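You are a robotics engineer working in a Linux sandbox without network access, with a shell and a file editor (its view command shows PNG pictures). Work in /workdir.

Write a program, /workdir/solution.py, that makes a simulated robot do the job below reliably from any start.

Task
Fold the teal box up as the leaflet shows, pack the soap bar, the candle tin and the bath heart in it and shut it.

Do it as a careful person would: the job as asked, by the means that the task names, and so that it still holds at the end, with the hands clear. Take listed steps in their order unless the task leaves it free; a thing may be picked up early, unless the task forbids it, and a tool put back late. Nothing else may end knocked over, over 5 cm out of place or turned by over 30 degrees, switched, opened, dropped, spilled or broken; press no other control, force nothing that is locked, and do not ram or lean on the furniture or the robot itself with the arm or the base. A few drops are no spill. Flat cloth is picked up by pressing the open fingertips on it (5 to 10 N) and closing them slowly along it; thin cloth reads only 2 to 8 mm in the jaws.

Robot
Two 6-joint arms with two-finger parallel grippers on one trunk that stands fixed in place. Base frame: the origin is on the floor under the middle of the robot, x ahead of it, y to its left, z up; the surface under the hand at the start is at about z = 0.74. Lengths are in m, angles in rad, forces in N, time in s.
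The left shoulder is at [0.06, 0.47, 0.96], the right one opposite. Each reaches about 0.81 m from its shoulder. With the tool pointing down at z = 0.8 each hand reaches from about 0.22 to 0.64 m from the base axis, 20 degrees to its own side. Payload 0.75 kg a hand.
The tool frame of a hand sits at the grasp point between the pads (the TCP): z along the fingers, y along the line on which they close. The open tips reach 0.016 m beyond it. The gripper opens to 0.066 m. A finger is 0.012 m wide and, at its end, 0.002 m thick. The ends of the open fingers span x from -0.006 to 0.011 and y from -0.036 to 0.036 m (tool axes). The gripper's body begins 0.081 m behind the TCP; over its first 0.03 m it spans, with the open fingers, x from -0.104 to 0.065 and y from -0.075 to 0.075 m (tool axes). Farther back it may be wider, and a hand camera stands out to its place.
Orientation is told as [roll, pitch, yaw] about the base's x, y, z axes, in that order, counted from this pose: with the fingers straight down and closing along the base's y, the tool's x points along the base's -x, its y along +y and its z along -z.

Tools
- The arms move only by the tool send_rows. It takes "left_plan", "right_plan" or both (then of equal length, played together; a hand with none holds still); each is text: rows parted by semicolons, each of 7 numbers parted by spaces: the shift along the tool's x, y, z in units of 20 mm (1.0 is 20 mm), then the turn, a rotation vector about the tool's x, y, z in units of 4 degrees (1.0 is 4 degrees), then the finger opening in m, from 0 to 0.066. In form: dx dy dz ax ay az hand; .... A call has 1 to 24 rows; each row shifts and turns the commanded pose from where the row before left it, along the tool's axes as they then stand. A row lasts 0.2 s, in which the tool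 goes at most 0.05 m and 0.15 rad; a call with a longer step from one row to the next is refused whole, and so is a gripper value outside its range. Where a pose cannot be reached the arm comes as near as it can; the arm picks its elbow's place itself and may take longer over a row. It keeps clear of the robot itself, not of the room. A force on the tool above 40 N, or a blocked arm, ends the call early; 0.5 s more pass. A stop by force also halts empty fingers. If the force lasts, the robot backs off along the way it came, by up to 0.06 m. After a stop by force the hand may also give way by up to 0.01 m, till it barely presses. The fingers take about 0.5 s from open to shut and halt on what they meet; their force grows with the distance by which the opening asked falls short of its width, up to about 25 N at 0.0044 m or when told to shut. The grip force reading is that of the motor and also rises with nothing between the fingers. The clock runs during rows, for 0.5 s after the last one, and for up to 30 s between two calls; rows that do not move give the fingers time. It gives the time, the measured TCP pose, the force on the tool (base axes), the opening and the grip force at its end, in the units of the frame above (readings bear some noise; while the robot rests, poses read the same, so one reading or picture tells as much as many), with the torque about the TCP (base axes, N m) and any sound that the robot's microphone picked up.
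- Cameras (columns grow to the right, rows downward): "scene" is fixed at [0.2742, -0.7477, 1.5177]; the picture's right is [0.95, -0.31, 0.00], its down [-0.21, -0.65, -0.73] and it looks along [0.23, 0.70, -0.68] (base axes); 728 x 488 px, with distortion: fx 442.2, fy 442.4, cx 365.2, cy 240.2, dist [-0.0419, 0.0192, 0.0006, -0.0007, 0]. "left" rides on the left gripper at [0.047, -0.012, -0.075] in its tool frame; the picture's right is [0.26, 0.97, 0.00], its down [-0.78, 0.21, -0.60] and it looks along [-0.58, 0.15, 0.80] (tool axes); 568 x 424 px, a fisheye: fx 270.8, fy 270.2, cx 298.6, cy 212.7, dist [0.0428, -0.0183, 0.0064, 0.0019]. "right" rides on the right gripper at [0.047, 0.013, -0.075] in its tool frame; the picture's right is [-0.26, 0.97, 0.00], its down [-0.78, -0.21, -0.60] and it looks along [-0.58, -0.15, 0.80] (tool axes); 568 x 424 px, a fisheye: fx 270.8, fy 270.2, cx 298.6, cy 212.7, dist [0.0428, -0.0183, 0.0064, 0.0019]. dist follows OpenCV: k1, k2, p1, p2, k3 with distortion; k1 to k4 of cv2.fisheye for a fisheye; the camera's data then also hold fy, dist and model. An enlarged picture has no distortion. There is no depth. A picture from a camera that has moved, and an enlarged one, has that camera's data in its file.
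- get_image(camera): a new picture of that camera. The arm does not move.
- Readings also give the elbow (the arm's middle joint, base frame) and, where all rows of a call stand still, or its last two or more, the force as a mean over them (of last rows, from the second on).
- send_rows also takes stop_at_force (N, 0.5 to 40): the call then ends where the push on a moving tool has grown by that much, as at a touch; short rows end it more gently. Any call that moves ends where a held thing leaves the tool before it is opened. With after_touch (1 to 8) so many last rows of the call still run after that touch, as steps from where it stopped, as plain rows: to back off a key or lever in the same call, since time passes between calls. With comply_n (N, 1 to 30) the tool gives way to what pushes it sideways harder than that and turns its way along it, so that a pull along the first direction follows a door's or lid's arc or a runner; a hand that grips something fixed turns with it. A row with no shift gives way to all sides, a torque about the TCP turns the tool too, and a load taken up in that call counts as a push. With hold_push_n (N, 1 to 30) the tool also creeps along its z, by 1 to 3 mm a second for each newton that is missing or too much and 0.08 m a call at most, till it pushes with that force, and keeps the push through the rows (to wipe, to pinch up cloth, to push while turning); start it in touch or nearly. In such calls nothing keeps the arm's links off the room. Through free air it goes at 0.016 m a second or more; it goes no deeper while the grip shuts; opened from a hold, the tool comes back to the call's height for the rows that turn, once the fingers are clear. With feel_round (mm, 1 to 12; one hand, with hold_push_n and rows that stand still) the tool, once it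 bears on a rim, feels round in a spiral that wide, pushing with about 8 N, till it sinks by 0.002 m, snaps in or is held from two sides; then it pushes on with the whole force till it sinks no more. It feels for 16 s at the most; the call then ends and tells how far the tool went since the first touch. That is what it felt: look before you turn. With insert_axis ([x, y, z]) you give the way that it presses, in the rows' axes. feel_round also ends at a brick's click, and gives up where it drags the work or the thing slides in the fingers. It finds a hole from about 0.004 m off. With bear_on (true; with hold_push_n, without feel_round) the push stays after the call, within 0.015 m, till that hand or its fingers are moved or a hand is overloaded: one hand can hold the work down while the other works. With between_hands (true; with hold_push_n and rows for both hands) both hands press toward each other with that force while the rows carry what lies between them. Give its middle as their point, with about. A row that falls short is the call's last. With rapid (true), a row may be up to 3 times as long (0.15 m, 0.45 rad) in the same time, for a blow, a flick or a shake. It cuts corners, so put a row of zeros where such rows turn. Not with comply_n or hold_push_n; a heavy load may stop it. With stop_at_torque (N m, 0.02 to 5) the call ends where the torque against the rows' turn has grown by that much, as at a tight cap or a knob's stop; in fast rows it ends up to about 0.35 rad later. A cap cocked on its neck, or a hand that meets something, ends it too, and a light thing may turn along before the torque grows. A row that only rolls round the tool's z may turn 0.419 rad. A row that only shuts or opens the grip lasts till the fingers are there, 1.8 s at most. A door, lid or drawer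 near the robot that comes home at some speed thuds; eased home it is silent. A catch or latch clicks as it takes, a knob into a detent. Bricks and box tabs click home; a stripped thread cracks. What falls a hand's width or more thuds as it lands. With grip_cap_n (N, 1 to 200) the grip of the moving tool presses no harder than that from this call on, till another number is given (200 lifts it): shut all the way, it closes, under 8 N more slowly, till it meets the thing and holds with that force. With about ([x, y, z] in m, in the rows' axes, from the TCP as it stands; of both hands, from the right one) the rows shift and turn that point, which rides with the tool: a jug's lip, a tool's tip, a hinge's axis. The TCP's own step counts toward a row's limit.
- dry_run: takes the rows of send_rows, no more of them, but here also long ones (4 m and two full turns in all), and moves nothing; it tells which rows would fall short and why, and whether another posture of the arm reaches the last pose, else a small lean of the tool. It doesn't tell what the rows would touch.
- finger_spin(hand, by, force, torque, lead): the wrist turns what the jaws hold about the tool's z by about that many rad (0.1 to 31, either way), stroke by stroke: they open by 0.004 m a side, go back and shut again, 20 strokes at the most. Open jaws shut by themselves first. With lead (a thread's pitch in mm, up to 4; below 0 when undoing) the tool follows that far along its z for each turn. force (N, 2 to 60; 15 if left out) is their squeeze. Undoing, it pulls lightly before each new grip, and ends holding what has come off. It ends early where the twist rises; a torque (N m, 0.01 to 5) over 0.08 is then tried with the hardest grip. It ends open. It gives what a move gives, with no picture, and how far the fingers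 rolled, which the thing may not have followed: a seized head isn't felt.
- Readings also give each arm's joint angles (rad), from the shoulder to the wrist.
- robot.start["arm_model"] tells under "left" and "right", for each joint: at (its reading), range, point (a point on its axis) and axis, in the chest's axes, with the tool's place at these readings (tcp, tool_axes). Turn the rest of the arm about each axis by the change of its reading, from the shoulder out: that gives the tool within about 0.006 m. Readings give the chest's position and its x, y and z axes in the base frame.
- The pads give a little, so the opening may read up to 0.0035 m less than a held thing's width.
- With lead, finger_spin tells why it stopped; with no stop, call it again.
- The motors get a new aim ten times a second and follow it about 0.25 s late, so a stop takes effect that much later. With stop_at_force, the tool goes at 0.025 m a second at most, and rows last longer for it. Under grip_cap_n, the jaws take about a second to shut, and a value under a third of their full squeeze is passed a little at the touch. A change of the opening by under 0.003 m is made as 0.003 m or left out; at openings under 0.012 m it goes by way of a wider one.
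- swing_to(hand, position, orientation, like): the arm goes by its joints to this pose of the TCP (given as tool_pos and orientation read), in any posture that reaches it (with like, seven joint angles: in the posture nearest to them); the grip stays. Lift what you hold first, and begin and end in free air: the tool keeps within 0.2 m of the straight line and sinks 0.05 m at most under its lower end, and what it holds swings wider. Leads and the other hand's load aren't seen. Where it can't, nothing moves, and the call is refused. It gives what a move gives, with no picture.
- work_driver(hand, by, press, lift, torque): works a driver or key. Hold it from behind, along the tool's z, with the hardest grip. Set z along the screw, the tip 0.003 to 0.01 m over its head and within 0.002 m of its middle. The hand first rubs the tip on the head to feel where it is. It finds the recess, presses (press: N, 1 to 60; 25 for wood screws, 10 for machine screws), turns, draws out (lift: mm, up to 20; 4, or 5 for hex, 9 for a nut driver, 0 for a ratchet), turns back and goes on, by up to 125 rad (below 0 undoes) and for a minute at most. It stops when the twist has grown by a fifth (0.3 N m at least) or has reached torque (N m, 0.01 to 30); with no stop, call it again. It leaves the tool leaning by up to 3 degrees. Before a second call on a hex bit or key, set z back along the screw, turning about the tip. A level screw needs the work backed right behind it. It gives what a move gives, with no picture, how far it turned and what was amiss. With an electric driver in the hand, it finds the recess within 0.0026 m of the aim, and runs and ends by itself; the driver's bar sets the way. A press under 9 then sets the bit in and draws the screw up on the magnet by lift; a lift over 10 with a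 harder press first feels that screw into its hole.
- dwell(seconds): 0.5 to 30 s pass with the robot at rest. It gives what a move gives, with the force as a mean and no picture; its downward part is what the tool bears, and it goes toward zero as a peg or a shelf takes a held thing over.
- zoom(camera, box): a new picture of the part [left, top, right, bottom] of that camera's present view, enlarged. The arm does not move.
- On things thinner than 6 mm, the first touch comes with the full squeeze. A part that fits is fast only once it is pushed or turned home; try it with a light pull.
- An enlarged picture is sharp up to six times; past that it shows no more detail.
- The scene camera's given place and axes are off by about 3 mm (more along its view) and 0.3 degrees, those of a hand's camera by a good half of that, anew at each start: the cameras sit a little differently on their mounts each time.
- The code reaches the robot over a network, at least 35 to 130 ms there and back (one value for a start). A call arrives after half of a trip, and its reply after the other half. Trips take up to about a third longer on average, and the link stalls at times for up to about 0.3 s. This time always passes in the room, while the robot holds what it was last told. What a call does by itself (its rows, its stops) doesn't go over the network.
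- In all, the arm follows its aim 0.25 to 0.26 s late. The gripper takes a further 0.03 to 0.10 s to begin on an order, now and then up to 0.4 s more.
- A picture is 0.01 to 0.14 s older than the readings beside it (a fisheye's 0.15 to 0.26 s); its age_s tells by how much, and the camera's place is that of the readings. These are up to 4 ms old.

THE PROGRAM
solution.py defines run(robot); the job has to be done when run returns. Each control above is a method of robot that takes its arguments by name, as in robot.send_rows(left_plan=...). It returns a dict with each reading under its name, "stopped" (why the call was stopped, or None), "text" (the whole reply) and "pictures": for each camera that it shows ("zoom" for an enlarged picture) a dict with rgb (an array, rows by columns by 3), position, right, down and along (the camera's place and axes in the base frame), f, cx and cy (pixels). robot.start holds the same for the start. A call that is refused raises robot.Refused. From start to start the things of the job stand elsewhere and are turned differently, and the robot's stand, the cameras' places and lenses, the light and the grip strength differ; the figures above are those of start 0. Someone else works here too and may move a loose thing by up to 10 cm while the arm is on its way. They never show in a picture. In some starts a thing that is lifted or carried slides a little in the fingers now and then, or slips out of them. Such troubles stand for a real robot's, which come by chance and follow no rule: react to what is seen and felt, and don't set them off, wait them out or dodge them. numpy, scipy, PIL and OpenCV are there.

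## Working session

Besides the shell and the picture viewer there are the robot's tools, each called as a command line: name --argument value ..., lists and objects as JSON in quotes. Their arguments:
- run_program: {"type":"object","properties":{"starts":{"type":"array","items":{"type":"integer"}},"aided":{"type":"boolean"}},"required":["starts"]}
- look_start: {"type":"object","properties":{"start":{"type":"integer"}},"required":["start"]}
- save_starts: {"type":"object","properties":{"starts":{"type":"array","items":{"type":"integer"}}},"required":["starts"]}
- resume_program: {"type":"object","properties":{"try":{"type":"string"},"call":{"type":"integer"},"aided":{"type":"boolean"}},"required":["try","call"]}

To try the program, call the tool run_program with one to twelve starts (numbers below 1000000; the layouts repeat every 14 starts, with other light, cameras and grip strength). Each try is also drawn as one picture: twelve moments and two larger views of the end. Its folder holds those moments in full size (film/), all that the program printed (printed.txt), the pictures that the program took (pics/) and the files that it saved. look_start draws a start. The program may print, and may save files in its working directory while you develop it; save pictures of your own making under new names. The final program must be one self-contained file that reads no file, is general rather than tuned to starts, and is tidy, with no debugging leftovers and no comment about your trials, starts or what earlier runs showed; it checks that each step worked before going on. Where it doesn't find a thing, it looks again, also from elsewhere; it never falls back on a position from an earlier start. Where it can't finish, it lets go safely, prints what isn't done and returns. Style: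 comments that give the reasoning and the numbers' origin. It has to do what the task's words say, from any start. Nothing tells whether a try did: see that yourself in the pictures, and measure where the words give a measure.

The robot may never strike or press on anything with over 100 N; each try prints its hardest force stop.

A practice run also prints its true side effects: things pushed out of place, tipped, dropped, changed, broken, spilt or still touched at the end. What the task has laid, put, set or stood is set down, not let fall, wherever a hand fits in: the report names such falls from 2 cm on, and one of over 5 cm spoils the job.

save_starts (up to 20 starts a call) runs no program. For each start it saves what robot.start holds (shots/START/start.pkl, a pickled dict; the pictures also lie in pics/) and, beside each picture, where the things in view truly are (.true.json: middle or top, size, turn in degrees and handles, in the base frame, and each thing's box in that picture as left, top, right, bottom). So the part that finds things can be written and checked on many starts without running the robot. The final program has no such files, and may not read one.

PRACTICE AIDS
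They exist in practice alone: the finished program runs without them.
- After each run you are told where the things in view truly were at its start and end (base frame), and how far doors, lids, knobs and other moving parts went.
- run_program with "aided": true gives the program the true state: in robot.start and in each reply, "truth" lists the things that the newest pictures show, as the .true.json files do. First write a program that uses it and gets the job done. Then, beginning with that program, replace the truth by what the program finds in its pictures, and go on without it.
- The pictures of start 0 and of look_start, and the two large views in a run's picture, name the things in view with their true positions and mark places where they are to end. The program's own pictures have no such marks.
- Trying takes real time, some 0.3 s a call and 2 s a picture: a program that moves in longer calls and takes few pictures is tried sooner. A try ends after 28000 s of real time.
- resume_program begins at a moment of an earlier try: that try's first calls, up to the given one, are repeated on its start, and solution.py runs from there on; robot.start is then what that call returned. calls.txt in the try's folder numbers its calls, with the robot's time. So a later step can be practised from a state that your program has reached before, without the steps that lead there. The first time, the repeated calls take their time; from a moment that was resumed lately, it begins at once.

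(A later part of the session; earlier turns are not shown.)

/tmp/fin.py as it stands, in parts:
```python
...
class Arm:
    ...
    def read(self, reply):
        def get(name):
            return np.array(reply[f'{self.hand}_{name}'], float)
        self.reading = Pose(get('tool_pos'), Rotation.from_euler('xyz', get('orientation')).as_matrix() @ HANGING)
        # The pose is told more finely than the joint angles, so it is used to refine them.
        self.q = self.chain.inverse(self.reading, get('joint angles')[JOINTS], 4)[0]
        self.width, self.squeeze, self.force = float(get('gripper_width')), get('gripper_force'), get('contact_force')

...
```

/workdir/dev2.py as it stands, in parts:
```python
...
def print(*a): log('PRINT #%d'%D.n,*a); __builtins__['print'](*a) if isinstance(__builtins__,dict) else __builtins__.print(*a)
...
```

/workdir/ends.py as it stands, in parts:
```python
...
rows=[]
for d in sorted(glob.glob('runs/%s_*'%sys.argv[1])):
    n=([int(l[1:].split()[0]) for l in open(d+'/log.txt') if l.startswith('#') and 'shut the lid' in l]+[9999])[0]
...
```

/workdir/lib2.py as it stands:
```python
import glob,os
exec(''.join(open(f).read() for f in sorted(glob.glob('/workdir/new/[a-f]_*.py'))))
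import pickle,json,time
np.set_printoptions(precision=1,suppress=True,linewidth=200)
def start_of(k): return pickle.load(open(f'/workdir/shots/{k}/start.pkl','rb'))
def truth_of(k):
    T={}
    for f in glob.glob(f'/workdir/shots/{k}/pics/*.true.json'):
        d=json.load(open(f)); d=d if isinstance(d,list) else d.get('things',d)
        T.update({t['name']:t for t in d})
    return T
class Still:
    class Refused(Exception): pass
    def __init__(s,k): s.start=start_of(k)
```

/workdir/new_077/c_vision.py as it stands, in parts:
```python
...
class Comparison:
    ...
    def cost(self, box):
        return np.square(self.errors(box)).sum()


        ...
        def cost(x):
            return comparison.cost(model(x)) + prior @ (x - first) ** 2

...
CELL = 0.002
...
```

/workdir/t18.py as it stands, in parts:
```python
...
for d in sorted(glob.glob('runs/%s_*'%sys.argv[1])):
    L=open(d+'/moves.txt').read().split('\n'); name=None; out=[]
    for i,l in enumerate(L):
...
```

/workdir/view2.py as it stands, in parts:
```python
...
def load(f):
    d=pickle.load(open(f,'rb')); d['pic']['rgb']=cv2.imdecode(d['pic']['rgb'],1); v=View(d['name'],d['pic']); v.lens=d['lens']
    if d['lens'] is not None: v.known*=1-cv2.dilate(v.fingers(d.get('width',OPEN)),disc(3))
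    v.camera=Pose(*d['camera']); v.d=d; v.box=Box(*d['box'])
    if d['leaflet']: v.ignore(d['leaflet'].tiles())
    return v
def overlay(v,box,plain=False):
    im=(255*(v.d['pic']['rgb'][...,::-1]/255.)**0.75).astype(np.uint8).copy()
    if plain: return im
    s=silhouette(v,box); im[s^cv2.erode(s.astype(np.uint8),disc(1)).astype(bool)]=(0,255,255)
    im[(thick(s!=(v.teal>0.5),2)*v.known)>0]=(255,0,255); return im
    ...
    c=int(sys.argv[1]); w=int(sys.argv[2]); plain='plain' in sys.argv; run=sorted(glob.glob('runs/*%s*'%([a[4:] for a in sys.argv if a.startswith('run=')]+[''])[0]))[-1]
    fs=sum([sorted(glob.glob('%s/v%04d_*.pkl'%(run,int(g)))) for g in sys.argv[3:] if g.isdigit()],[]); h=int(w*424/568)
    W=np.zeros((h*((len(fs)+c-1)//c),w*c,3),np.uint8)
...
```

```bash
cd /workdir && ./S 077_start119 370; ./S 077 | grep -i "start\|roll front" | cut -c1-150; sed -n 1,60p new/c_vision.py | grep -n "GIFTS" ; grep -n "class Gift" -A32 new/c_vision.py
```

```text
--- 077_start119
#388 pack bath heart ¦ #399 stopped in row 1 (left hand): the held thing left the tool; the commanded pose is now the measured one. ¦ (369,28,175.5) soap(393,-0) candle(328,8) bath(341,105)
#404 pack bath heart ¦ plan carry:1976 l box_at_fingers=-0.79 ¦ drag bath heart [340.6 104.7] [340.6 144.7] ¦ (366,69,174.0) soap(389,40) candle(324,50) bath(341,145)
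#415 pack bath heart ¦ plan carry:1985 l box_at_fingers=0.01 ¦ #426 wrongness 0.241 set_down:2022 ¦ #432 the box is not where it was. ¦ (371,64,173.9) 
#437 pack bath heart ¦ plan carry:1976 l box_at_fingers=0.01 ¦ #439 the bath heart is not where it was. ¦ (371,65,173.9) 
#444 pack bath heart ¦ plan carry:1976 l box_at_fingers=-1.06 ¦ drag bath heart [333.4 143.7] [333.4 183.7] ¦ (362,109,169.2) soap(382,78) candle(319,93) bath(333,184)
#453 pack bath heart shift_tray [385.  15. 180.] ¦ (390,15,179.3) soap(415,-11) candle(350,-7) bath(327,179)
#463 pack bath heart ¦ #465 the bath heart is not where it was. ¦ (389,15,179.3) soap(415,-12) candle(349,-8) bath(346,91)
#470 pack bath heart ¦ plan carry:1976 l box_at_fingers=-0.27 ¦ drag bath heart [345.8 91.3] [345.8 131.3] ¦ (388,15,179.5) soap(414,-11) candle(349,-7) bath(348,76)
#475 pack bath heart ¦ plan carry:1976 l box_at_fingers=-0.61 ¦ drag bath heart [348.  76.3] [278.  76.3] ¦ (362,30,190.6) soap(392,9) candle(327,0) bath(278,76)
#484 pack bath heart ¦ plan carry:1985 l box_at_fingers=-0.89 ¦ #489 stopped in row 2 (left hand): the force on the tool passed its limit at 55 N  ¦ (364,30,191.0) w0.023
#494 pack bath heart ¦ plan carry:1976 l box_at_fingers=-0.84 ¦ drag bath heart [288.  75.1] [227.3 40.1] ¦ (322,9,202.2) w0.010 soap(356,-6) candle(295,-27) bath(227,40)
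#503 pack bath heart shift_tray [385.  15. 180.] ¦ (383,14,180.1) soap(409,-13) candle(343,-10) bath(235,36)
#513 pack bath heart ¦ #516 the bath heart is not where it was. ¦ (383,13,180.0) soap(409,-13) candle(343,-10)
#522 pack bath heart find_gifts ¦ (382,13,180.1) soap(409,-14) candle(343,-10) bath(321,84)
#532 pack bath heart ¦ plan carry:1976 l box_at_fingers=-0.05 ¦ drag bath heart [321.2 83.6] [356.2 144.3] ¦ #541 track wrong 0.030 ¦ #545 track wrong 0.035 ¦ (406,65,164.7) w0.021 soap(424,32) candle(361,53) bath(356,144) ¦ #551 Giving up: could not pack the bath heart. ¦ #553 Not done: pack the bath heart, shut the lid ¦ end #553 1208 s {('fold the sideL', 'preparing'): 3, 'fold the wingL': 3, 'pack the bath heart'
--- 077_start119
#194 roll front wall front ¦ (382,1,181.9) top 9 inner 4
#207 roll front wall front ¦ plan roll_front:1694 l other_arm=0.04 ¦ (379,1,179.2) front 90 top 74 inner 98
--- 077_start120
#245 roll front wall front ¦ (380,17,179.9) top 9 inner -1
#258 roll front wall front ¦ plan roll_front:1694 l other_arm=0.04 ¦ (381,23,179.7) front 90 top 78 inner 93
--- 077_start121
#190 roll front wall front ¦ (390,8,181.2) top 11 inner -1
#203 roll front wall front ¦ plan roll_front:1694 l other_arm=0.04 ¦ (389,5,180.9) front 89 top 78 inner 96
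--- 077_start122
#234 roll front wall front ¦ (383,10,182.0) top 7 inner 6
#247 roll front wall front ¦ plan roll_front:1694 l other_arm=0.04 ¦ (378,7,179.3) front 89 top 85 inner 95
--- 077_start143
#206 roll front wall front ¦ (386,-7,-1.4) top 6 inner 8
#219 roll front wall  soap bar ¦ (386,-7,-1.3) candle(445,-471) bath(545,389) soap(597,486)
#236 roll front wall front ¦ plan roll_front:1694 r other_arm=0.04 ¦ (390,-9,-1.9) front 91 top 82 inner 89
--- 077_start151
#249 roll front wall front ¦ (374,-15,-3.3) top 3 inner 10
#262 roll front wall front ¦ plan roll_front:1694 r other_arm=0.04 ¦ (374,-14,-3.3) front 91 top 83 inner 98
--- 077_start157
#224 roll front wall front ¦ (380,-12,-2.1) top 9 inner 6
#237 roll front wall front ¦ plan roll_front:1694 r other_arm=0.04 ¦ (381,-11,-2.5) front 90 top 81 inner 91
--- 077_start165
#232 roll front wall front ¦ (381,-8,-3.0) top 7 inner 9
#245 roll front wall front ¦ plan roll_front:1694 r other_arm=0.04 ¦ (377,-18,-0.7) front 53 top 42 inner 78
#288 roll front wall front ¦ plan roll_front:1694 r other_arm=-0.37 ¦ (379,-18,-1.0) front 92 top 84 inner 93
--- 077_start171
#194 roll front wall front ¦ (377,-10,1.3) top 7 inner 10
#207 roll front wall front ¦ plan roll_front:1694 r other_arm=0.04 ¦ (379,-10,1.3) front 90 top 75 inner 95
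--- 077_start179
#214 roll front wall front ¦ (387,-9,1.9) top 11 inner 3
#227 roll front wall front ¦ plan roll_front:1694 r other_arm=0.04 ¦ (388,-7,2.2) front 91 top 78 inner 89
348:class Gift(NamedTuple):
349-    width: float       # between the jaws
350-    length: float
351-    height: float
352-    radius: float      # of the circle round it
353-    spot: tuple        # its place on the box's floor: mm towards the robot, mm towards the lid
354-    bounds: tuple      # within which it may come to lie: least and greatest of each of these
355-    across: bool       # whether the jaws close across the box there
356-
357-
358-# The spots leave room for the fingers; the bounds leave 10 mm along the walls for the wings and the flap to come down.
359-GIFTS = {'soap bar': Gift(0.050, 0.075, 0.024, 0.044, (-23, 22), (-45, -16, 5, 42), True),
360-         'candle tin': Gift(0.052, 0.052, 0.027, 0.027, (42, 22), (20, 48, 10, 50), False),
361-         'bath heart': Gift(0.044, 0.046, 0.022, 0.028, (22, -41), (-45, 45, -52, -20), True)}
362-
363-
364-class Find(NamedTuple):
365-    point: np.ndarray     # on the table, under the gift's middle
366-    lines: list           # along which the jaws can close on it
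367-    range: float          # from the camera that saw it
368-
369-
370-def from_above(view, image, height):
371-    """An image laid on the grid, `height` over the table; 0 where it is seen at less than 30 degrees."""
372-    points = GRID + UP * height
373-    steep = np.linalg.norm(points - view.camera.p, axis=-1) < 2 * (view.camera.p[2] - TABLE - height)
374-    return sample(image, view.project(points)) * steep
375-
376-
377-def find_coloured(view, name, expected):
378-    """The orange soap or the pink heart: a patch of that colour and size with table or box all round it."""
379-    gift, (red, green, blue) = GIFTS[name], np.moveaxis(view.rgb, -1, 0)
380-    if name == 'soap bar':     # with its brown band, but without the brownish shadows
```

```bash
cd /workdir && ./M 077_start119 388 445 190; ls runs/077_start119/v0{39,40,41,42,43}*; sed -n 376,470p new/c_vision.py
```

```text
== look #388 880s (369,29,175.6) w0.000 bath(408,342) soap(393,0) candle(328,9)
 cpu 7.4
== #388 pack the bath heart 
#389 travel:1256 | l [-13 -314 97] e[-1 -1 3] F[0 0 1] w 63.7 q0
 #390 wrongness 0.000 carry:1984
#391 travel:1256 | l [-14 -313 75] e[1 -1 1] F[0 0 1] w 63.7 q0
#392 carry:1989 | l [-15 -314 38] e[2 0 1] F[0 0 2] w 63.7 q0
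#393 carry:1992 | l [-14 -314 14] e[1 0 1] F[1 0 0] w 63.7 q0
#394 carry:1992 | l [-12 -314 4] e[0 0 0] F[1 0 0] w 63.7 q0
#395 carry:1995 | l [-15 -314 5] e[2 -1 1] F[-2 1 0] w 43.7 q9
#396 set_down:2015 | l [-13 -310 82] e[0 -4 0] F[1 0 -2] w 43.7 q10
#397 travel:1256 | l [19 -39 79] e[2 -2 -3] F[1 0 1] w 43.7 q9
 #398 wrongness 0.000 set_down:2022
 #399 stop: stopped in row 1 (left hand): the held thing left the tool; the commanded pose is now the measured one
#399 set_down:2029 | l [26 -44 72] e[0 0 0] F[0 1 0] w 13.6 q0
== PRINT #399 Backing off: stopped in row 1 (left hand): the held thing left the tool; the commanded pose is now the measured one.
#400 back_off:2184 | l [27 -43 69] e[-1 -1 -2] F[1 -2 -1] w 23.4 q0 | r [-22 409 296] e[-1 0 0] F[-1 -1 -2] w 63.7 q0
#401 back_off:2188 | l [28 -43 147] e[-2 1 -5] F[0 0 -2] w 23.4 q0
#402 travel:1256 | l [26 -183 241] e[-2 1 -3] F[3 -2 1] w 65.5 q0 | r [-22 410 292] e[-1 0 -2] F[-1 -1 -1] w 63.7 q0
== look #404 907s (369,28,175.5) w0.001 soap(393,-0) candle(328,8) bath(341,105)
 cpu 2.1
== #404 pack the bath heart 
== plan carry:1976 l box_at_fingers=-0.79
== drag bath heart [340.6 104.7] [340.6 144.7]
#406 travel:1256 | l [35 -72 95] e[-1 -2 1] F[-2 3 -1] w 65.5 q0
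#408 drag:1966 | l [32 -61 53] e[1 -2 0] F[-2 3 0] w 0.0 q23
#409 drag:1967 | l [33 -64 26] e[0 1 0] F[0 1 5] w 0.0 q23
#410 drag:1968 | l [39 -108 25] e[-2 -5 2] F[2 -6 6] w 0.0 q22
#411 let_up:1444 | l [43 -109 104] e[-4 1 -2] F[-1 1 -2] w 0.0 q23
#413 travel:1256 | l [27 -183 241] e[-4 1 -3] F[1 -1 0] w 64.0 q0
== look #415 934s (366,69,174.0) w0.001 soap(389,40) candle(324,50) bath(341,145)
 cpu 2.5
== #415 pack the bath heart 
#416 travel:1256 | l [32 -71 95] e[0 -1 1] F[0 0 1] w 64.0 q0
 #417 wrongness 0.000 carry:1984
== plan carry:1985 l box_at_fingers=0.01
#419 travel:1256 | l [31 -63 77] e[2 -1 1] F[-2 3 1] w 64.0 q0
#420 carry:1989 | l [34 -63 40] e[-1 -1 1] F[0 0 1] w 64.0 q0
#421 carry:1992 | l [33 -64 15] e[0 0 0] F[0 -1 2] w 64.0 q0
#422 carry:1992 | l [35 -66 5] e[-2 2 -1] F[-4 4 4] w 63.7 q0
#423 carry:1995 | l [34 -65 5] e[-1 1 -1] F[1 -1 3] w 52.5 q9
#424 set_down:2015 | l [33 -67 76] e[0 2 -8] F[0 0 -5] w 52.8 q12
#425 travel:1256 | l [24 -40 80] e[-1 0 -4] F[4 -3 -2] w 52.2 q10
== #426 wrongness 0.241 set_down:2022
#427 set_down:2015 | l [24 -42 81] e[-2 1 -3] F[0 0 -4] w 52.2 q9
#428 travel:1256 | l [29 -67 81] e[4 3 0] F[-2 2 -1] w 51.4 q10
#429 set_down:2030 | l [35 -63 15] e[-2 -1 -1] F[0 0 0] w 50.8 q9
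#430 set_down:2031 | l [31 -63 8] e[1 -1 1] F[-4 3 0] w 50.8 q10
#431 set_down:2033 | l [32 -64 6] e[1 0 0] F[-1 -1 1] w 58.8 q0
#432 let_up:1444 | l [30 -65 85] e[2 0 -1] F[0 -1 -2] w 58.8 q0
== PRINT #432 Backing off: the box is not where it was.
#433 back_off:2184 | l [27 -65 87] e[3 0 2] F[0 0 -1] w 65.8 q0 | r [-41 450 292] e[0 0 0] F[-1 -1 1] w 63.7 q0
#434 back_off:2188 | l [3 -70 160] e[3 3 0] F[0 -1 -1] w 65.8 q0
#435 travel:1256 | l [20 -144 243] e[1 2 -1] F[3 -2 1] w 65.8 q0 | r [-42 448 296] e[1 2 2] F[2 1 0] w 63.7 q0
== look #437 977s (371,64,173.9) w0.006
 cpu 2.4
== #437 pack the bath heart 
== plan carry:1976 l box_at_fingers=0.01
#438 travel:1256 | l [45 -76 95] e[0 -1 1] F[0 1 2] w 65.8 q0
== PRINT #439 Backing off: the bath heart is not where it was.
#440 back_off:2184 | l [45 -76 95] e[0 0 0] F[1 0 1] w 65.8 q0 | r [-38 443 296] e[0 0 0] F[2 0 0] w 63.7 q0
#441 back_off:2188 | l [36 -91 171] e[0 1 -2] F[0 -1 -2] w 65.8 q0
#442 travel:1256 | l [27 -147 244] e[-1 1 0] F[1 0 -1] w 65.8 q0 | r [-35 443 295] e[-2 1 1] F[-1 1 0] w 63.7 q0
== look #444 986s (371,65,173.9) w0.005
 cpu 1.6
== #444 pack the bath heart 
== plan carry:1976 l box_at_fingers=-1.06
== drag bath heart [333.4 143.7] [333.4 183.7]
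 plan drag:1964 l box_at_fingers=0.28
#445 travel:1256 | l [44 -74 92] e[2 -1 -2] F[-2 3 1] w 65.8 q0
runs/077_start119/v0390_l.pkl
runs/077_start119/v0398_l.pkl
runs/077_start119/v0403_l.pkl
runs/077_start119/v0404_r.pkl
runs/077_start119/v0407_l.pkl
runs/077_start119/v0414_l.pkl
runs/077_start119/v0415_r.pkl
runs/077_start119/v0417_l.pkl
runs/077_start119/v0426_l.pkl
runs/077_start119/v0436_l.pkl
runs/077_start119/v0437_r.pkl
runs/077_start119/v0439_l.pkl

def find_coloured(view, name, expected):
    """The orange soap or the pink heart: a patch of that colour and size with table or box all round it."""
    gift, (red, green, blue) = GIFTS[name], np.moveaxis(view.rgb, -1, 0)
    if name == 'soap bar':     # with its brown band, but without the brownish shadows
        colour = ((red - blue > 0.17 * red + 0.11) & (red - green > 0.12 * red + 0.02)
                  & (green - blue > 0.25 * (red - blue)))
    else:
        colour = (red - green > 0.2 * red + 0.02) & (blue > green)
    colour = thick(colour, 2)
    # Only the footprint is covered both when the picture is laid on the table and when on the gift's top.
    low, high = from_above(view, colour, 0.001) > 0.5, from_above(view, colour, gift.height - 0.001) > 0.5
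    ground = from_above(view, view.table | (view.teal > 0.5), 0.001) > 0.5
    count, labels = cv2.connectedComponents(low.astype(np.uint8))
    lines = np.array([[*cos_sin(angle), 0] for angle in range(0, 180, 3)])
    for label in range(1, count):
        patch = labels == label
        points = GRID[patch & high]
        if not 0.55 < len(points) * CELL ** 2 / (gift.width * gift.length) < 1.4:
            continue
        border = (cv2.dilate(patch.astype(np.uint8), disc(6)) > cv2.dilate(patch.astype(np.uint8), disc(3)))
        middle = points.mean(0)
        along, aside = (points - middle) @ lines.T, (points - middle) @ np.cross(UP, lines).T
        # A good grip is narrow, and the 12 mm wide pads meet the gift where it sticks out most.
        width, at_pads = np.ptp(along, axis=0), np.ptp(along * (np.abs(aside) < 0.005), axis=0)
        cost = width + 2 * (width - at_pads)
        best = cost.argmin()
        fits = abs(width[best] + CELL - gift.width) < 0.008 and abs(np.ptp(aside[:, best]) - gift.length) < 0.011
        # The border tells a gift from the floor's tiles, though in a shadow more than half of it is too dark to count.
        if fits and (ground[border].mean() > 0.3 or expected is not None and np.linalg.norm(middle - expected) < 0.03):
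            good = [k for k in range(len(lines))
                    if cost[k] < cost[best] + 0.002 and cost[k] == np.roll(cost, 7 - k)[:15].min()]
            return Find(middle, list(lines[good]), np.linalg.norm(middle - view.camera.p))
    return None


def label_match(image):
    """Over the grid: the correlation with the tin's label, 33 by 25 mm, on its lid, in the best of all turns."""
    plain = cv2.morphologyEx(image.astype(np.float32), cv2.MORPH_CLOSE, disc(1))     # without the print
    x, y = np.mgrid[-12:13, -12:13] * CELL
    lid = (np.hypot(x, y) < 0.0235).astype(np.float32)
    mean, square = (cv2.filter2D(values, -1, lid / lid.sum()) for values in (plain, plain ** 2))
    match = 0
    for c, s in map(cos_sin, range(0, 180, 10)):
        inside = np.minimum(0.0165 - np.abs(x * c + y * s), 0.0125 - np.abs(y * c - x * s))
        label = np.clip(inside / CELL + 0.5, 0, 1)
        label = (label - label[lid > 0].mean()) / label[lid > 0].std() * lid / lid.sum()
        match = np.maximum(match, cv2.filter2D(plain, -1, label))
    return match / np.sqrt(np.abs(square - mean ** 2) + 0.03 ** 2)


def find_tin(view, expected):
    """The tin mirrors its surroundings and has no colour of its own: look for its pale label within a darker circle."""
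    gift = GIFTS['candle tin']
    red, blue = (from_above(view, view.rgb[..., k] * view.open, gift.height) for k in (0, 2))
    red, blue = np.minimum([red, blue], 1.3)     # glints
    # On a lid that shines as brightly as the label, that still stands out by its cream colour.
    match = np.maximum(label_match(red), label_match(2 * red - 1.5 * blue))
    slopes = [np.gradient(cv2.GaussianBlur(np.log(channel + 0.1), (0, 0), 0.6)) for channel in (red, blue)]
    circle, radius = 0, gift.width / 2 / CELL - 0.3
    for c, s in map(cos_sin, range(0, 360, 15)):
        # An edge that runs along the circle counts for it, up to a step of 5 % a cell; one across it counts against.
        radial, tangential = (np.minimum(sum(np.abs(a * dx + b * dy) for dx, dy in slopes) / 0.1, 1)
                              for a, b in ((c, s), (-s, c)))
        shift = np.float32([[1, 0, -radius * s], [0, 1, -radius * c]])
        circle = circle + cv2.warpAffine(radial - tangential, shift, radial.shape[::-1]) / 24
    pale = (np.ptp(view.rgb, axis=-1) < 0.3 * view.light) & (view.light > 0.5)
    score = match * circle * (cv2.blur(from_above(view, pale, gift.height), (11, 11)) > 0.5)
    if expected is not None:
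        score *= 1 + (np.linalg.norm(GRID - expected, axis=-1) < 0.02)
    i, j = np.unravel_index(score.argmax(), score.shape)
    if score[i, j] < 0.28:     # the tin scores 0.4 from close by and 0.6 from afar, other things 0.2 at most
        return None
    peak = np.s_[max(i - 2, 0):i + 3, max(j - 2, 0):j + 3]
    weights = np.maximum(score[peak] - 0.7 * score[i, j], 0)
    middle = np.average(GRID[peak].reshape(-1, 3), 0, weights.ravel())
    return Find(middle, [np.r_[cos_sin(angle), 0] for angle in range(0, 180, 30)],
                np.linalg.norm(middle - view.camera.p))


def find_gift(view, name, expected=None):
    return find_tin(view, expected) if name == 'candle tin' else find_coloured(view, name, expected)


class Leaflet:
    """A card on an easel, 0.42 by 0.3 m, that leans back by 28 degrees; given by the middle of its lower edge."""
    SIZE = np.array([0.21, 0.3])

    def __init__(self, x, y, yaw):
        self.foot = np.array([x, y, TABLE])
        c, s = cos_sin(28)
        self.axes = turn(UP * yaw) @ np.array([[0, 1, 0], [s, 0, c], [-c, 0, s]]).T     # along, up the card, out of it

    def points(self, along, up):
        return self.foot + np.multiply.outer(along, self.axes[:, 0]) + np.multiply.outer(up, self.axes[:, 1])
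```

```bash
cd /workdir && python3 view2.py 3 568 run=077_start119 398 403 407 417 426 439 plain; grep -h "left the tool\|slipped out\|jaws missed\|came down" runs/0{63,68,69,77}_*/printed.txt | sed 's/row [0-9]*/row/' | sort | uniq -c; grep -l "left the tool\|slipped out" runs/0{63,68,69,77}_*/printed.txt; grep -n "def is_free" -A22 new/d_planning.py
```

```text
      5 Backing off: stopped in row (left hand): the held thing left the tool; the commanded pose is now the measured one.
      2 Backing off: the jaws missed the bath heart.
      1 Backing off: the jaws missed the candle tin.
      3 Backing off: the jaws missed the soap bar.
runs/068_start107/printed.txt
runs/068_start108/printed.txt
runs/069_start112/printed.txt
runs/077_start119/printed.txt
runs/077_start120/printed.txt
159:    def is_free(self, name, spot, room):
160-        """Whether a gift can stand at a spot with so much room to the other gifts, the box and the table's edge."""
161-        room += GIFTS[name].radius
162-        return min(self.from_gifts(spot, (name,)), self.box.distance(spot), self.on_table(spot),
163-                   self.from_leaflet(spot), spot[0] - STAND[0]) > room
164-
165-    # ------------------------------------------------------------ choosing among poses
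166-
167-    def margins(self, hand, path, box=None, touch=(), avoid=None):
168-        """How far a path keeps from each limit: 1 is ample, 0 is at the limit. The fingers may meet `touch`."""
169-        arm, wide, box = Reach(hand, path), Reach(hand, [pose.opened(OPEN) for pose in path]), box or self.box
170-        q = np.degrees(arm.q)
171-        lying = [name for name in PANELS if box.axes(name)[2, 2] > 0.95]
172-        margins = {
173-            'stretched arm': (0.600 - arm.stretch.max()) / 0.025,
174-            'straight wrist': (q[:, 4].min() - 12) / 14,
175-            'bent wrist': (121 - q[:, 4].max()) / 10,
176-            'rolled wrist': (170 - np.abs(q[:, [3, 5]]).max()) / 20,
177-            'wrist flip': (150 - np.abs(np.diff(q, axis=0)).max(initial=0)) / 60,
178-            'shoulder': (67 - q[:, 1].max()) / 8,
179-            'table': (arm.gap(from_table, BULK).min() - 0.003) / 0.015,
180-            # The robot's own guard against touching itself reckons with open fingers.
181-            'stand': (wide.gap(from_stand).min() - 0.015 - self.wary) / 0.016,
```

View /workdir/pics/s.png

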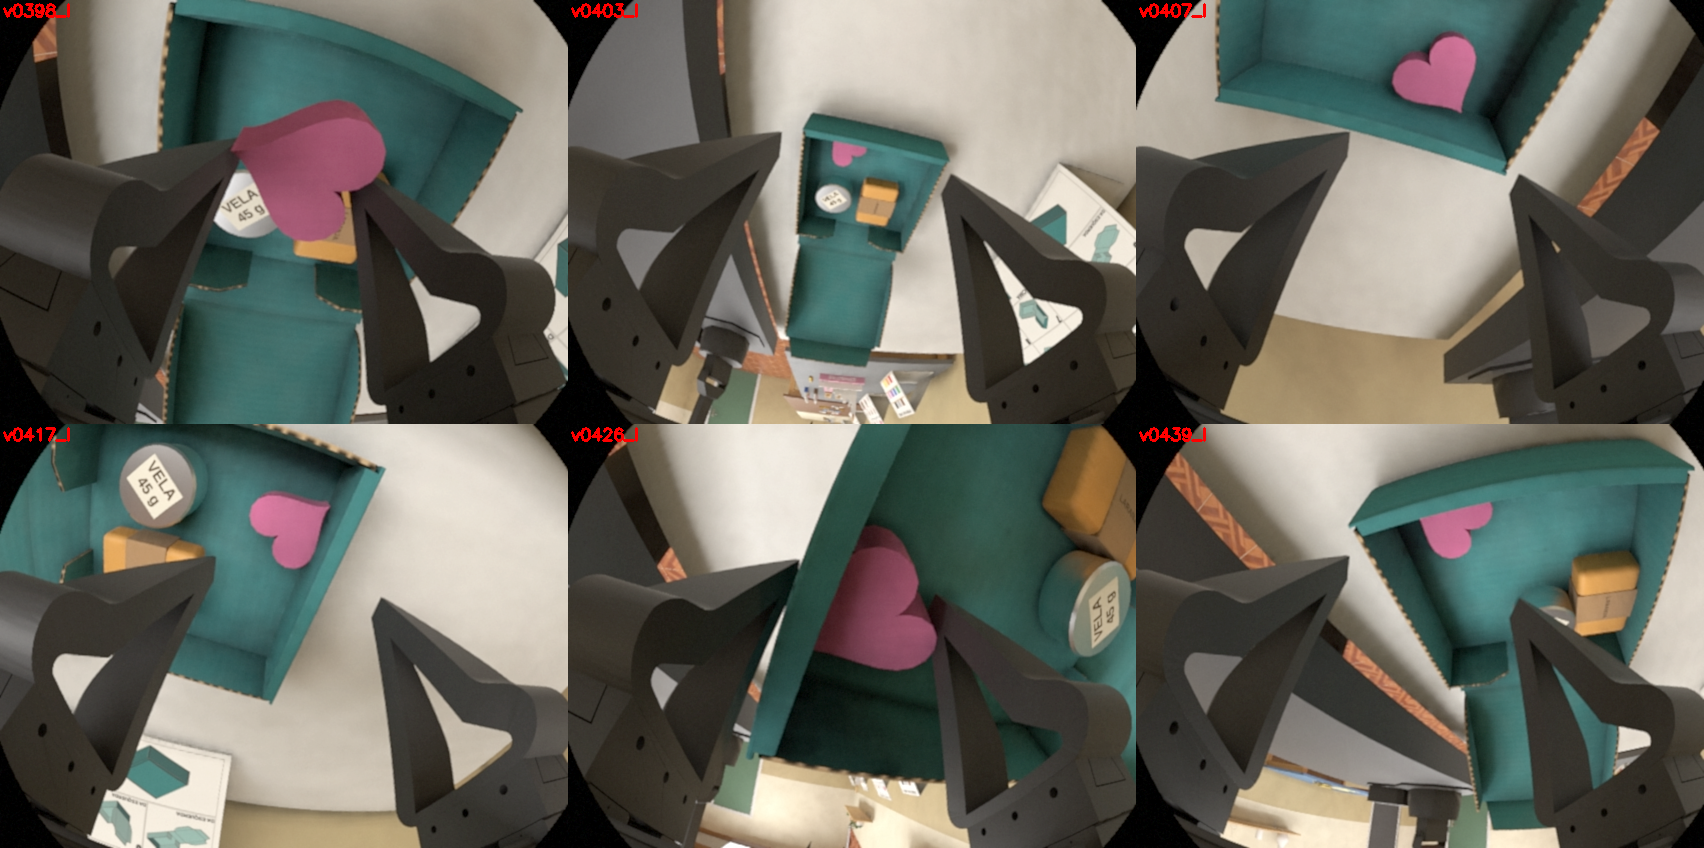

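```bash
cd /workdir && cat view2.py | head -50; cat > t19.py <<'EOF'
from view2 import *
import re
ims=[]
for r in sys.argv[2:]:
  for d in sorted(glob.glob('runs/%s_*'%r)):
    L=open(d+'/moves.txt').read().split('\n'); cur=None; w=None
    for l in L:
        m=re.match(r'== #(\d+) (.*)',l)
        if m: cur=m.group(2)
        m=re.search(r'carry:\d+ .* w ([\d.]+) sq (\d+)',l)
        if m: w=m.group(1)
        m=re.search(r'#(\d+) wrongness [\d.]+ set_down',l)
        if m and sys.argv[1] in cur:
            f=glob.glob(d+'/v%04d_*.pkl'%int(m.group(1)))[0]; v=load(f); im=overlay(v,None,True)
            im=im[70:270,170:420] if f.endswith('l.pkl') else im[70:270,180:430]
            im=cv2.resize(im,(200,160)); cv2.putText(im,d[-3:]+' w'+w,(3,16),0,0.5,(0,255,255),2); ims.append(im)
while len(ims)%7: ims.append(ims[0]*0)
cv2.imwrite('pics/s.png',np.vstack([np.hstack(ims[i:i+7]) for i in range(0,len(ims),7)]))
EOF
python3 t19.py heart 068 069 077
```

```text
"""view2.py cols width files... : sheet of saved views with the believed box drawn in (o = overlay of errors)"""
from lib2 import *
import sys,types
_m=types.ModuleType('solmod'); sys.modules['solmod']=_m
for c in (Pose,Box,Chain,Row,Arm,Rig,Find,Leaflet,Job,View,Sighting,Place): setattr(_m,c.__name__,c)
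def load(f):
    d=pickle.load(open(f,'rb')); d['pic']['rgb']=cv2.imdecode(d['pic']['rgb'],1); v=View(d['name'],d['pic']); v.lens=d['lens']
    if d['lens'] is not None: v.known*=1-cv2.dilate(v.fingers(d.get('width',OPEN)),disc(3))
    v.camera=Pose(*d['camera']); v.d=d; v.box=Box(*d['box'])
    if d['leaflet']: v.ignore(d['leaflet'].tiles())
    return v
def overlay(v,box,plain=False):
    im=(255*(v.d['pic']['rgb'][...,::-1]/255.)**0.75).astype(np.uint8).copy()
    if plain: return im
    s=silhouette(v,box); im[s^cv2.erode(s.astype(np.uint8),disc(1)).astype(bool)]=(0,255,255)
    im[(thick(s!=(v.teal>0.5),2)*v.known)>0]=(255,0,255); return im
if __name__=='__main__':
    c=int(sys.argv[1]); w=int(sys.argv[2]); plain='plain' in sys.argv; run=sorted(glob.glob('runs/*%s*'%([a[4:] for a in sys.argv if a.startswith('run=')]+[''])[0]))[-1]
    fs=sum([sorted(glob.glob('%s/v%04d_*.pkl'%(run,int(g)))) for g in sys.argv[3:] if g.isdigit()],[]); h=int(w*424/568)
    W=np.zeros((h*((len(fs)+c-1)//c),w*c,3),np.uint8)
    for i,f in enumerate(fs):
        v=load(f); im=cv2.resize(overlay(v,v.box,plain),(w,h),interpolation=cv2.INTER_AREA)
        cv2.putText(im,f.split('/')[-1][:-4],(3,16),0,0.55,(0,0,255),2); W[i//c*h:i//c*h+h,i%c*w:i%c*w+w]=im
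    cv2.imwrite('pics/s.png',W)
```

View /workdir/pics/s.png

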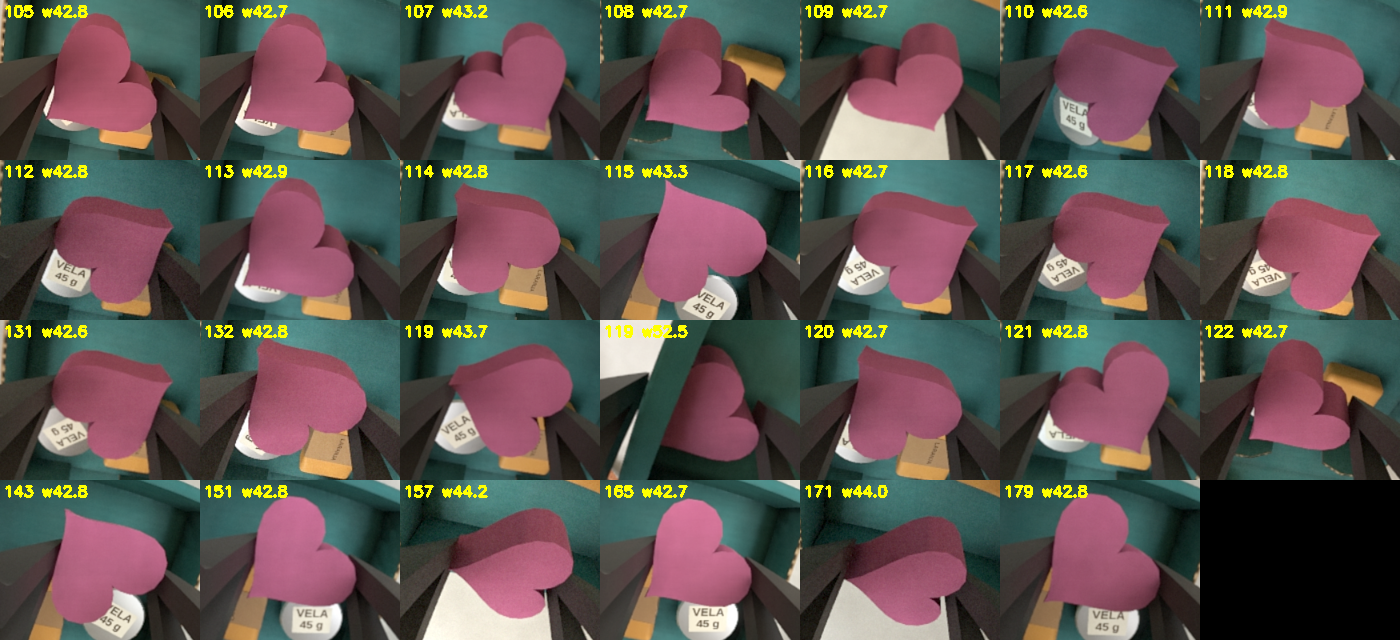

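```bash
cd /workdir && cat > t20.py <<'EOF'
from view2 import *
import re, lib2
import sys
src=open('new/c_vision.py').read()
code=src[src.index('def find_coloured'):src.index('def label_match')].replace("        best = cost.argmin()","        best = cost.argmin(); KEEP.append((points-middle,along,aside,cost))")
KEEP=[]; g=dict(vars(lib2)); g['KEEP']=KEEP; exec(code,g)
name=sys.argv[1]; out=[]
for r in sys.argv[2:]:
  for d in sorted(glob.glob('runs/%s_*'%r)):
    L=open(d+'/moves.txt').read().split('\n'); cur=None
    for l in L:
        m=re.match(r'== #(\d+) (.*)',l)
        if m: cur=m.group(2)
        m=re.search(r'#(\d+) wrongness [\d.]+ carry',l)
        if m and name in cur:
            f=glob.glob(d+'/v%04d_*.pkl'%int(m.group(1)))[0]; v=load(f); KEEP.clear()
            x=g['find_coloured'](v,name,None)
            if x: out.append((d[-3:],KEEP[-1][0]))
pickle.dump(out,open('/tmp/%s.pkl'%name[:4],'wb')); print(len(out))
EOF
python3 t20.py "bath heart" 063 068 069 077;  python3 t20.py "soap bar" 069 077
cat > t21.py <<'EOF'
import pickle,numpy as np,cv2,sys
out=pickle.load(open('/tmp/%s.pkl'%sys.argv[1],'rb')); CELL=0.002
lines=np.array([[np.cos(a),np.sin(a),0] for a in np.radians(range(0,180,3))]); ims=[]
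for n,P in out:
    along,aside=P@lines.T,P@np.cross([0,0,1],lines).T
    width,at=np.ptp(along,axis=0),np.ptp(along*(np.abs(aside)<0.005),axis=0); c0=width+2*(width-at)
    at=np.exp(-(aside/0.004)**2).sum(0)*CELL**2/(0.004*np.sqrt(np.pi)); c1=width+2*(width-at)
    im=np.zeros((200,170,3),np.uint8)
    for p in P: cv2.circle(im,(int(85+p[0]*2000),int(70+p[1]*2000)),2,(200,100,200),-1)
    for c,col,th in ((c0,(0,0,255),3),(c1,(0,255,0),1)):
        for k in range(60):
            if c[k]<c.min()+0.002 and c[k]==np.roll(c,7-k)[:15].min(): cv2.line(im,(int(85-60*lines[k,0]),int(70-60*lines[k,1])),(int(85+60*lines[k,0]),int(70+60*lines[k,1])),col,th)
        cv2.polylines(im,[np.c_[np.arange(60)*2.8,198-(c-c.min())*2500].astype(np.int32)],0,col)
    cv2.putText(im,n,(3,14),0,0.5,(0,255,255),1); ims.append(im)
while len(ims)%9: ims.append(ims[0]*0)
cv2.imwrite('pics/s.png',np.vstack([np.hstack(ims[i:i+9]) for i in range(0,len(ims),9)]))
EOF
python3 t21.py bath
```

```text
35
19
```

View /workdir/pics/s.png

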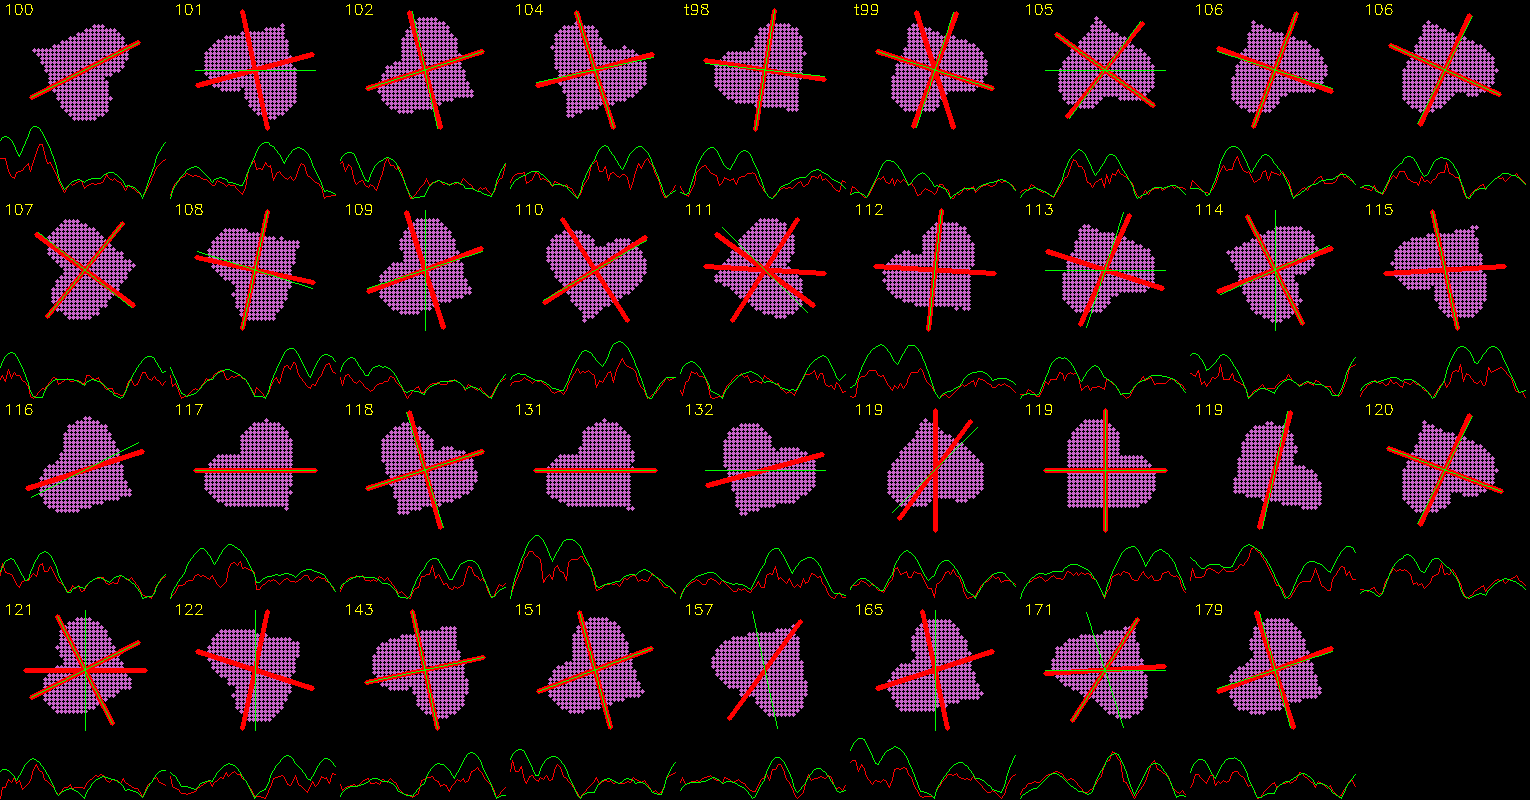

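```bash
cd /workdir && cat > t21.py <<'EOF'
import pickle,numpy as np,cv2,sys
CELL=0.002
lines=np.array([[np.cos(a),np.sin(a),0] for a in np.radians(range(0,360,3))]); ims=[]
def outside(name,x,y):
    if name=='soap': return np.maximum(np.abs(x)-0.025,np.abs(y)-0.0375)
    low,high=np.minimum(x,y)+0.0045,np.maximum(x,y)+0.0045
    return np.hypot(np.maximum(high-0.0145,0),low)-0.0145
for name in ('bath','soap'):
  for n,P in pickle.load(open('/tmp/%s.pkl'%name,'rb'))[:35 if name=='bath' else 10]:
    along,aside=P@lines.T,P@np.cross([0,0,1],lines).T
    c=(np.maximum(outside(name,along,aside)+0.002,0)).mean(0); k=c.argmin()
    im=np.zeros((170,150,3),np.uint8); s=2000 if name=='bath' else 1300
    for p in P: cv2.circle(im,(int(75+p[0]*s),int(70+p[1]*s)),2,(200,100,200),-1)
    for d in [lines[k],np.cross([0,0,1],lines[k])][:1+(name=='bath')]: cv2.line(im,(int(75-60*d[0]),int(70-60*d[1])),(int(75+70*d[0]),int(70+70*d[1])),(0,255,0),1)
    cv2.polylines(im,[np.c_[np.arange(120)*1.25,168-(c-c.min())/np.ptp(c)*35].astype(np.int32)],0,(0,0,255))
    cv2.putText(im,'%s %.0f %.0f'%(n,np.ptp(along[:,k])*1000+2,np.ptp(aside[:,k])*1000),(3,14),0,0.45,(0,255,255),1); ims.append(im)
while len(ims)%9: ims.append(ims[0]*0)
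cv2.imwrite('pics/s.png',np.vstack([np.hstack(ims[i:i+9]) for i in range(0,len(ims),9)]))
EOF
python3 t21.py
```

```text
(no output)
```

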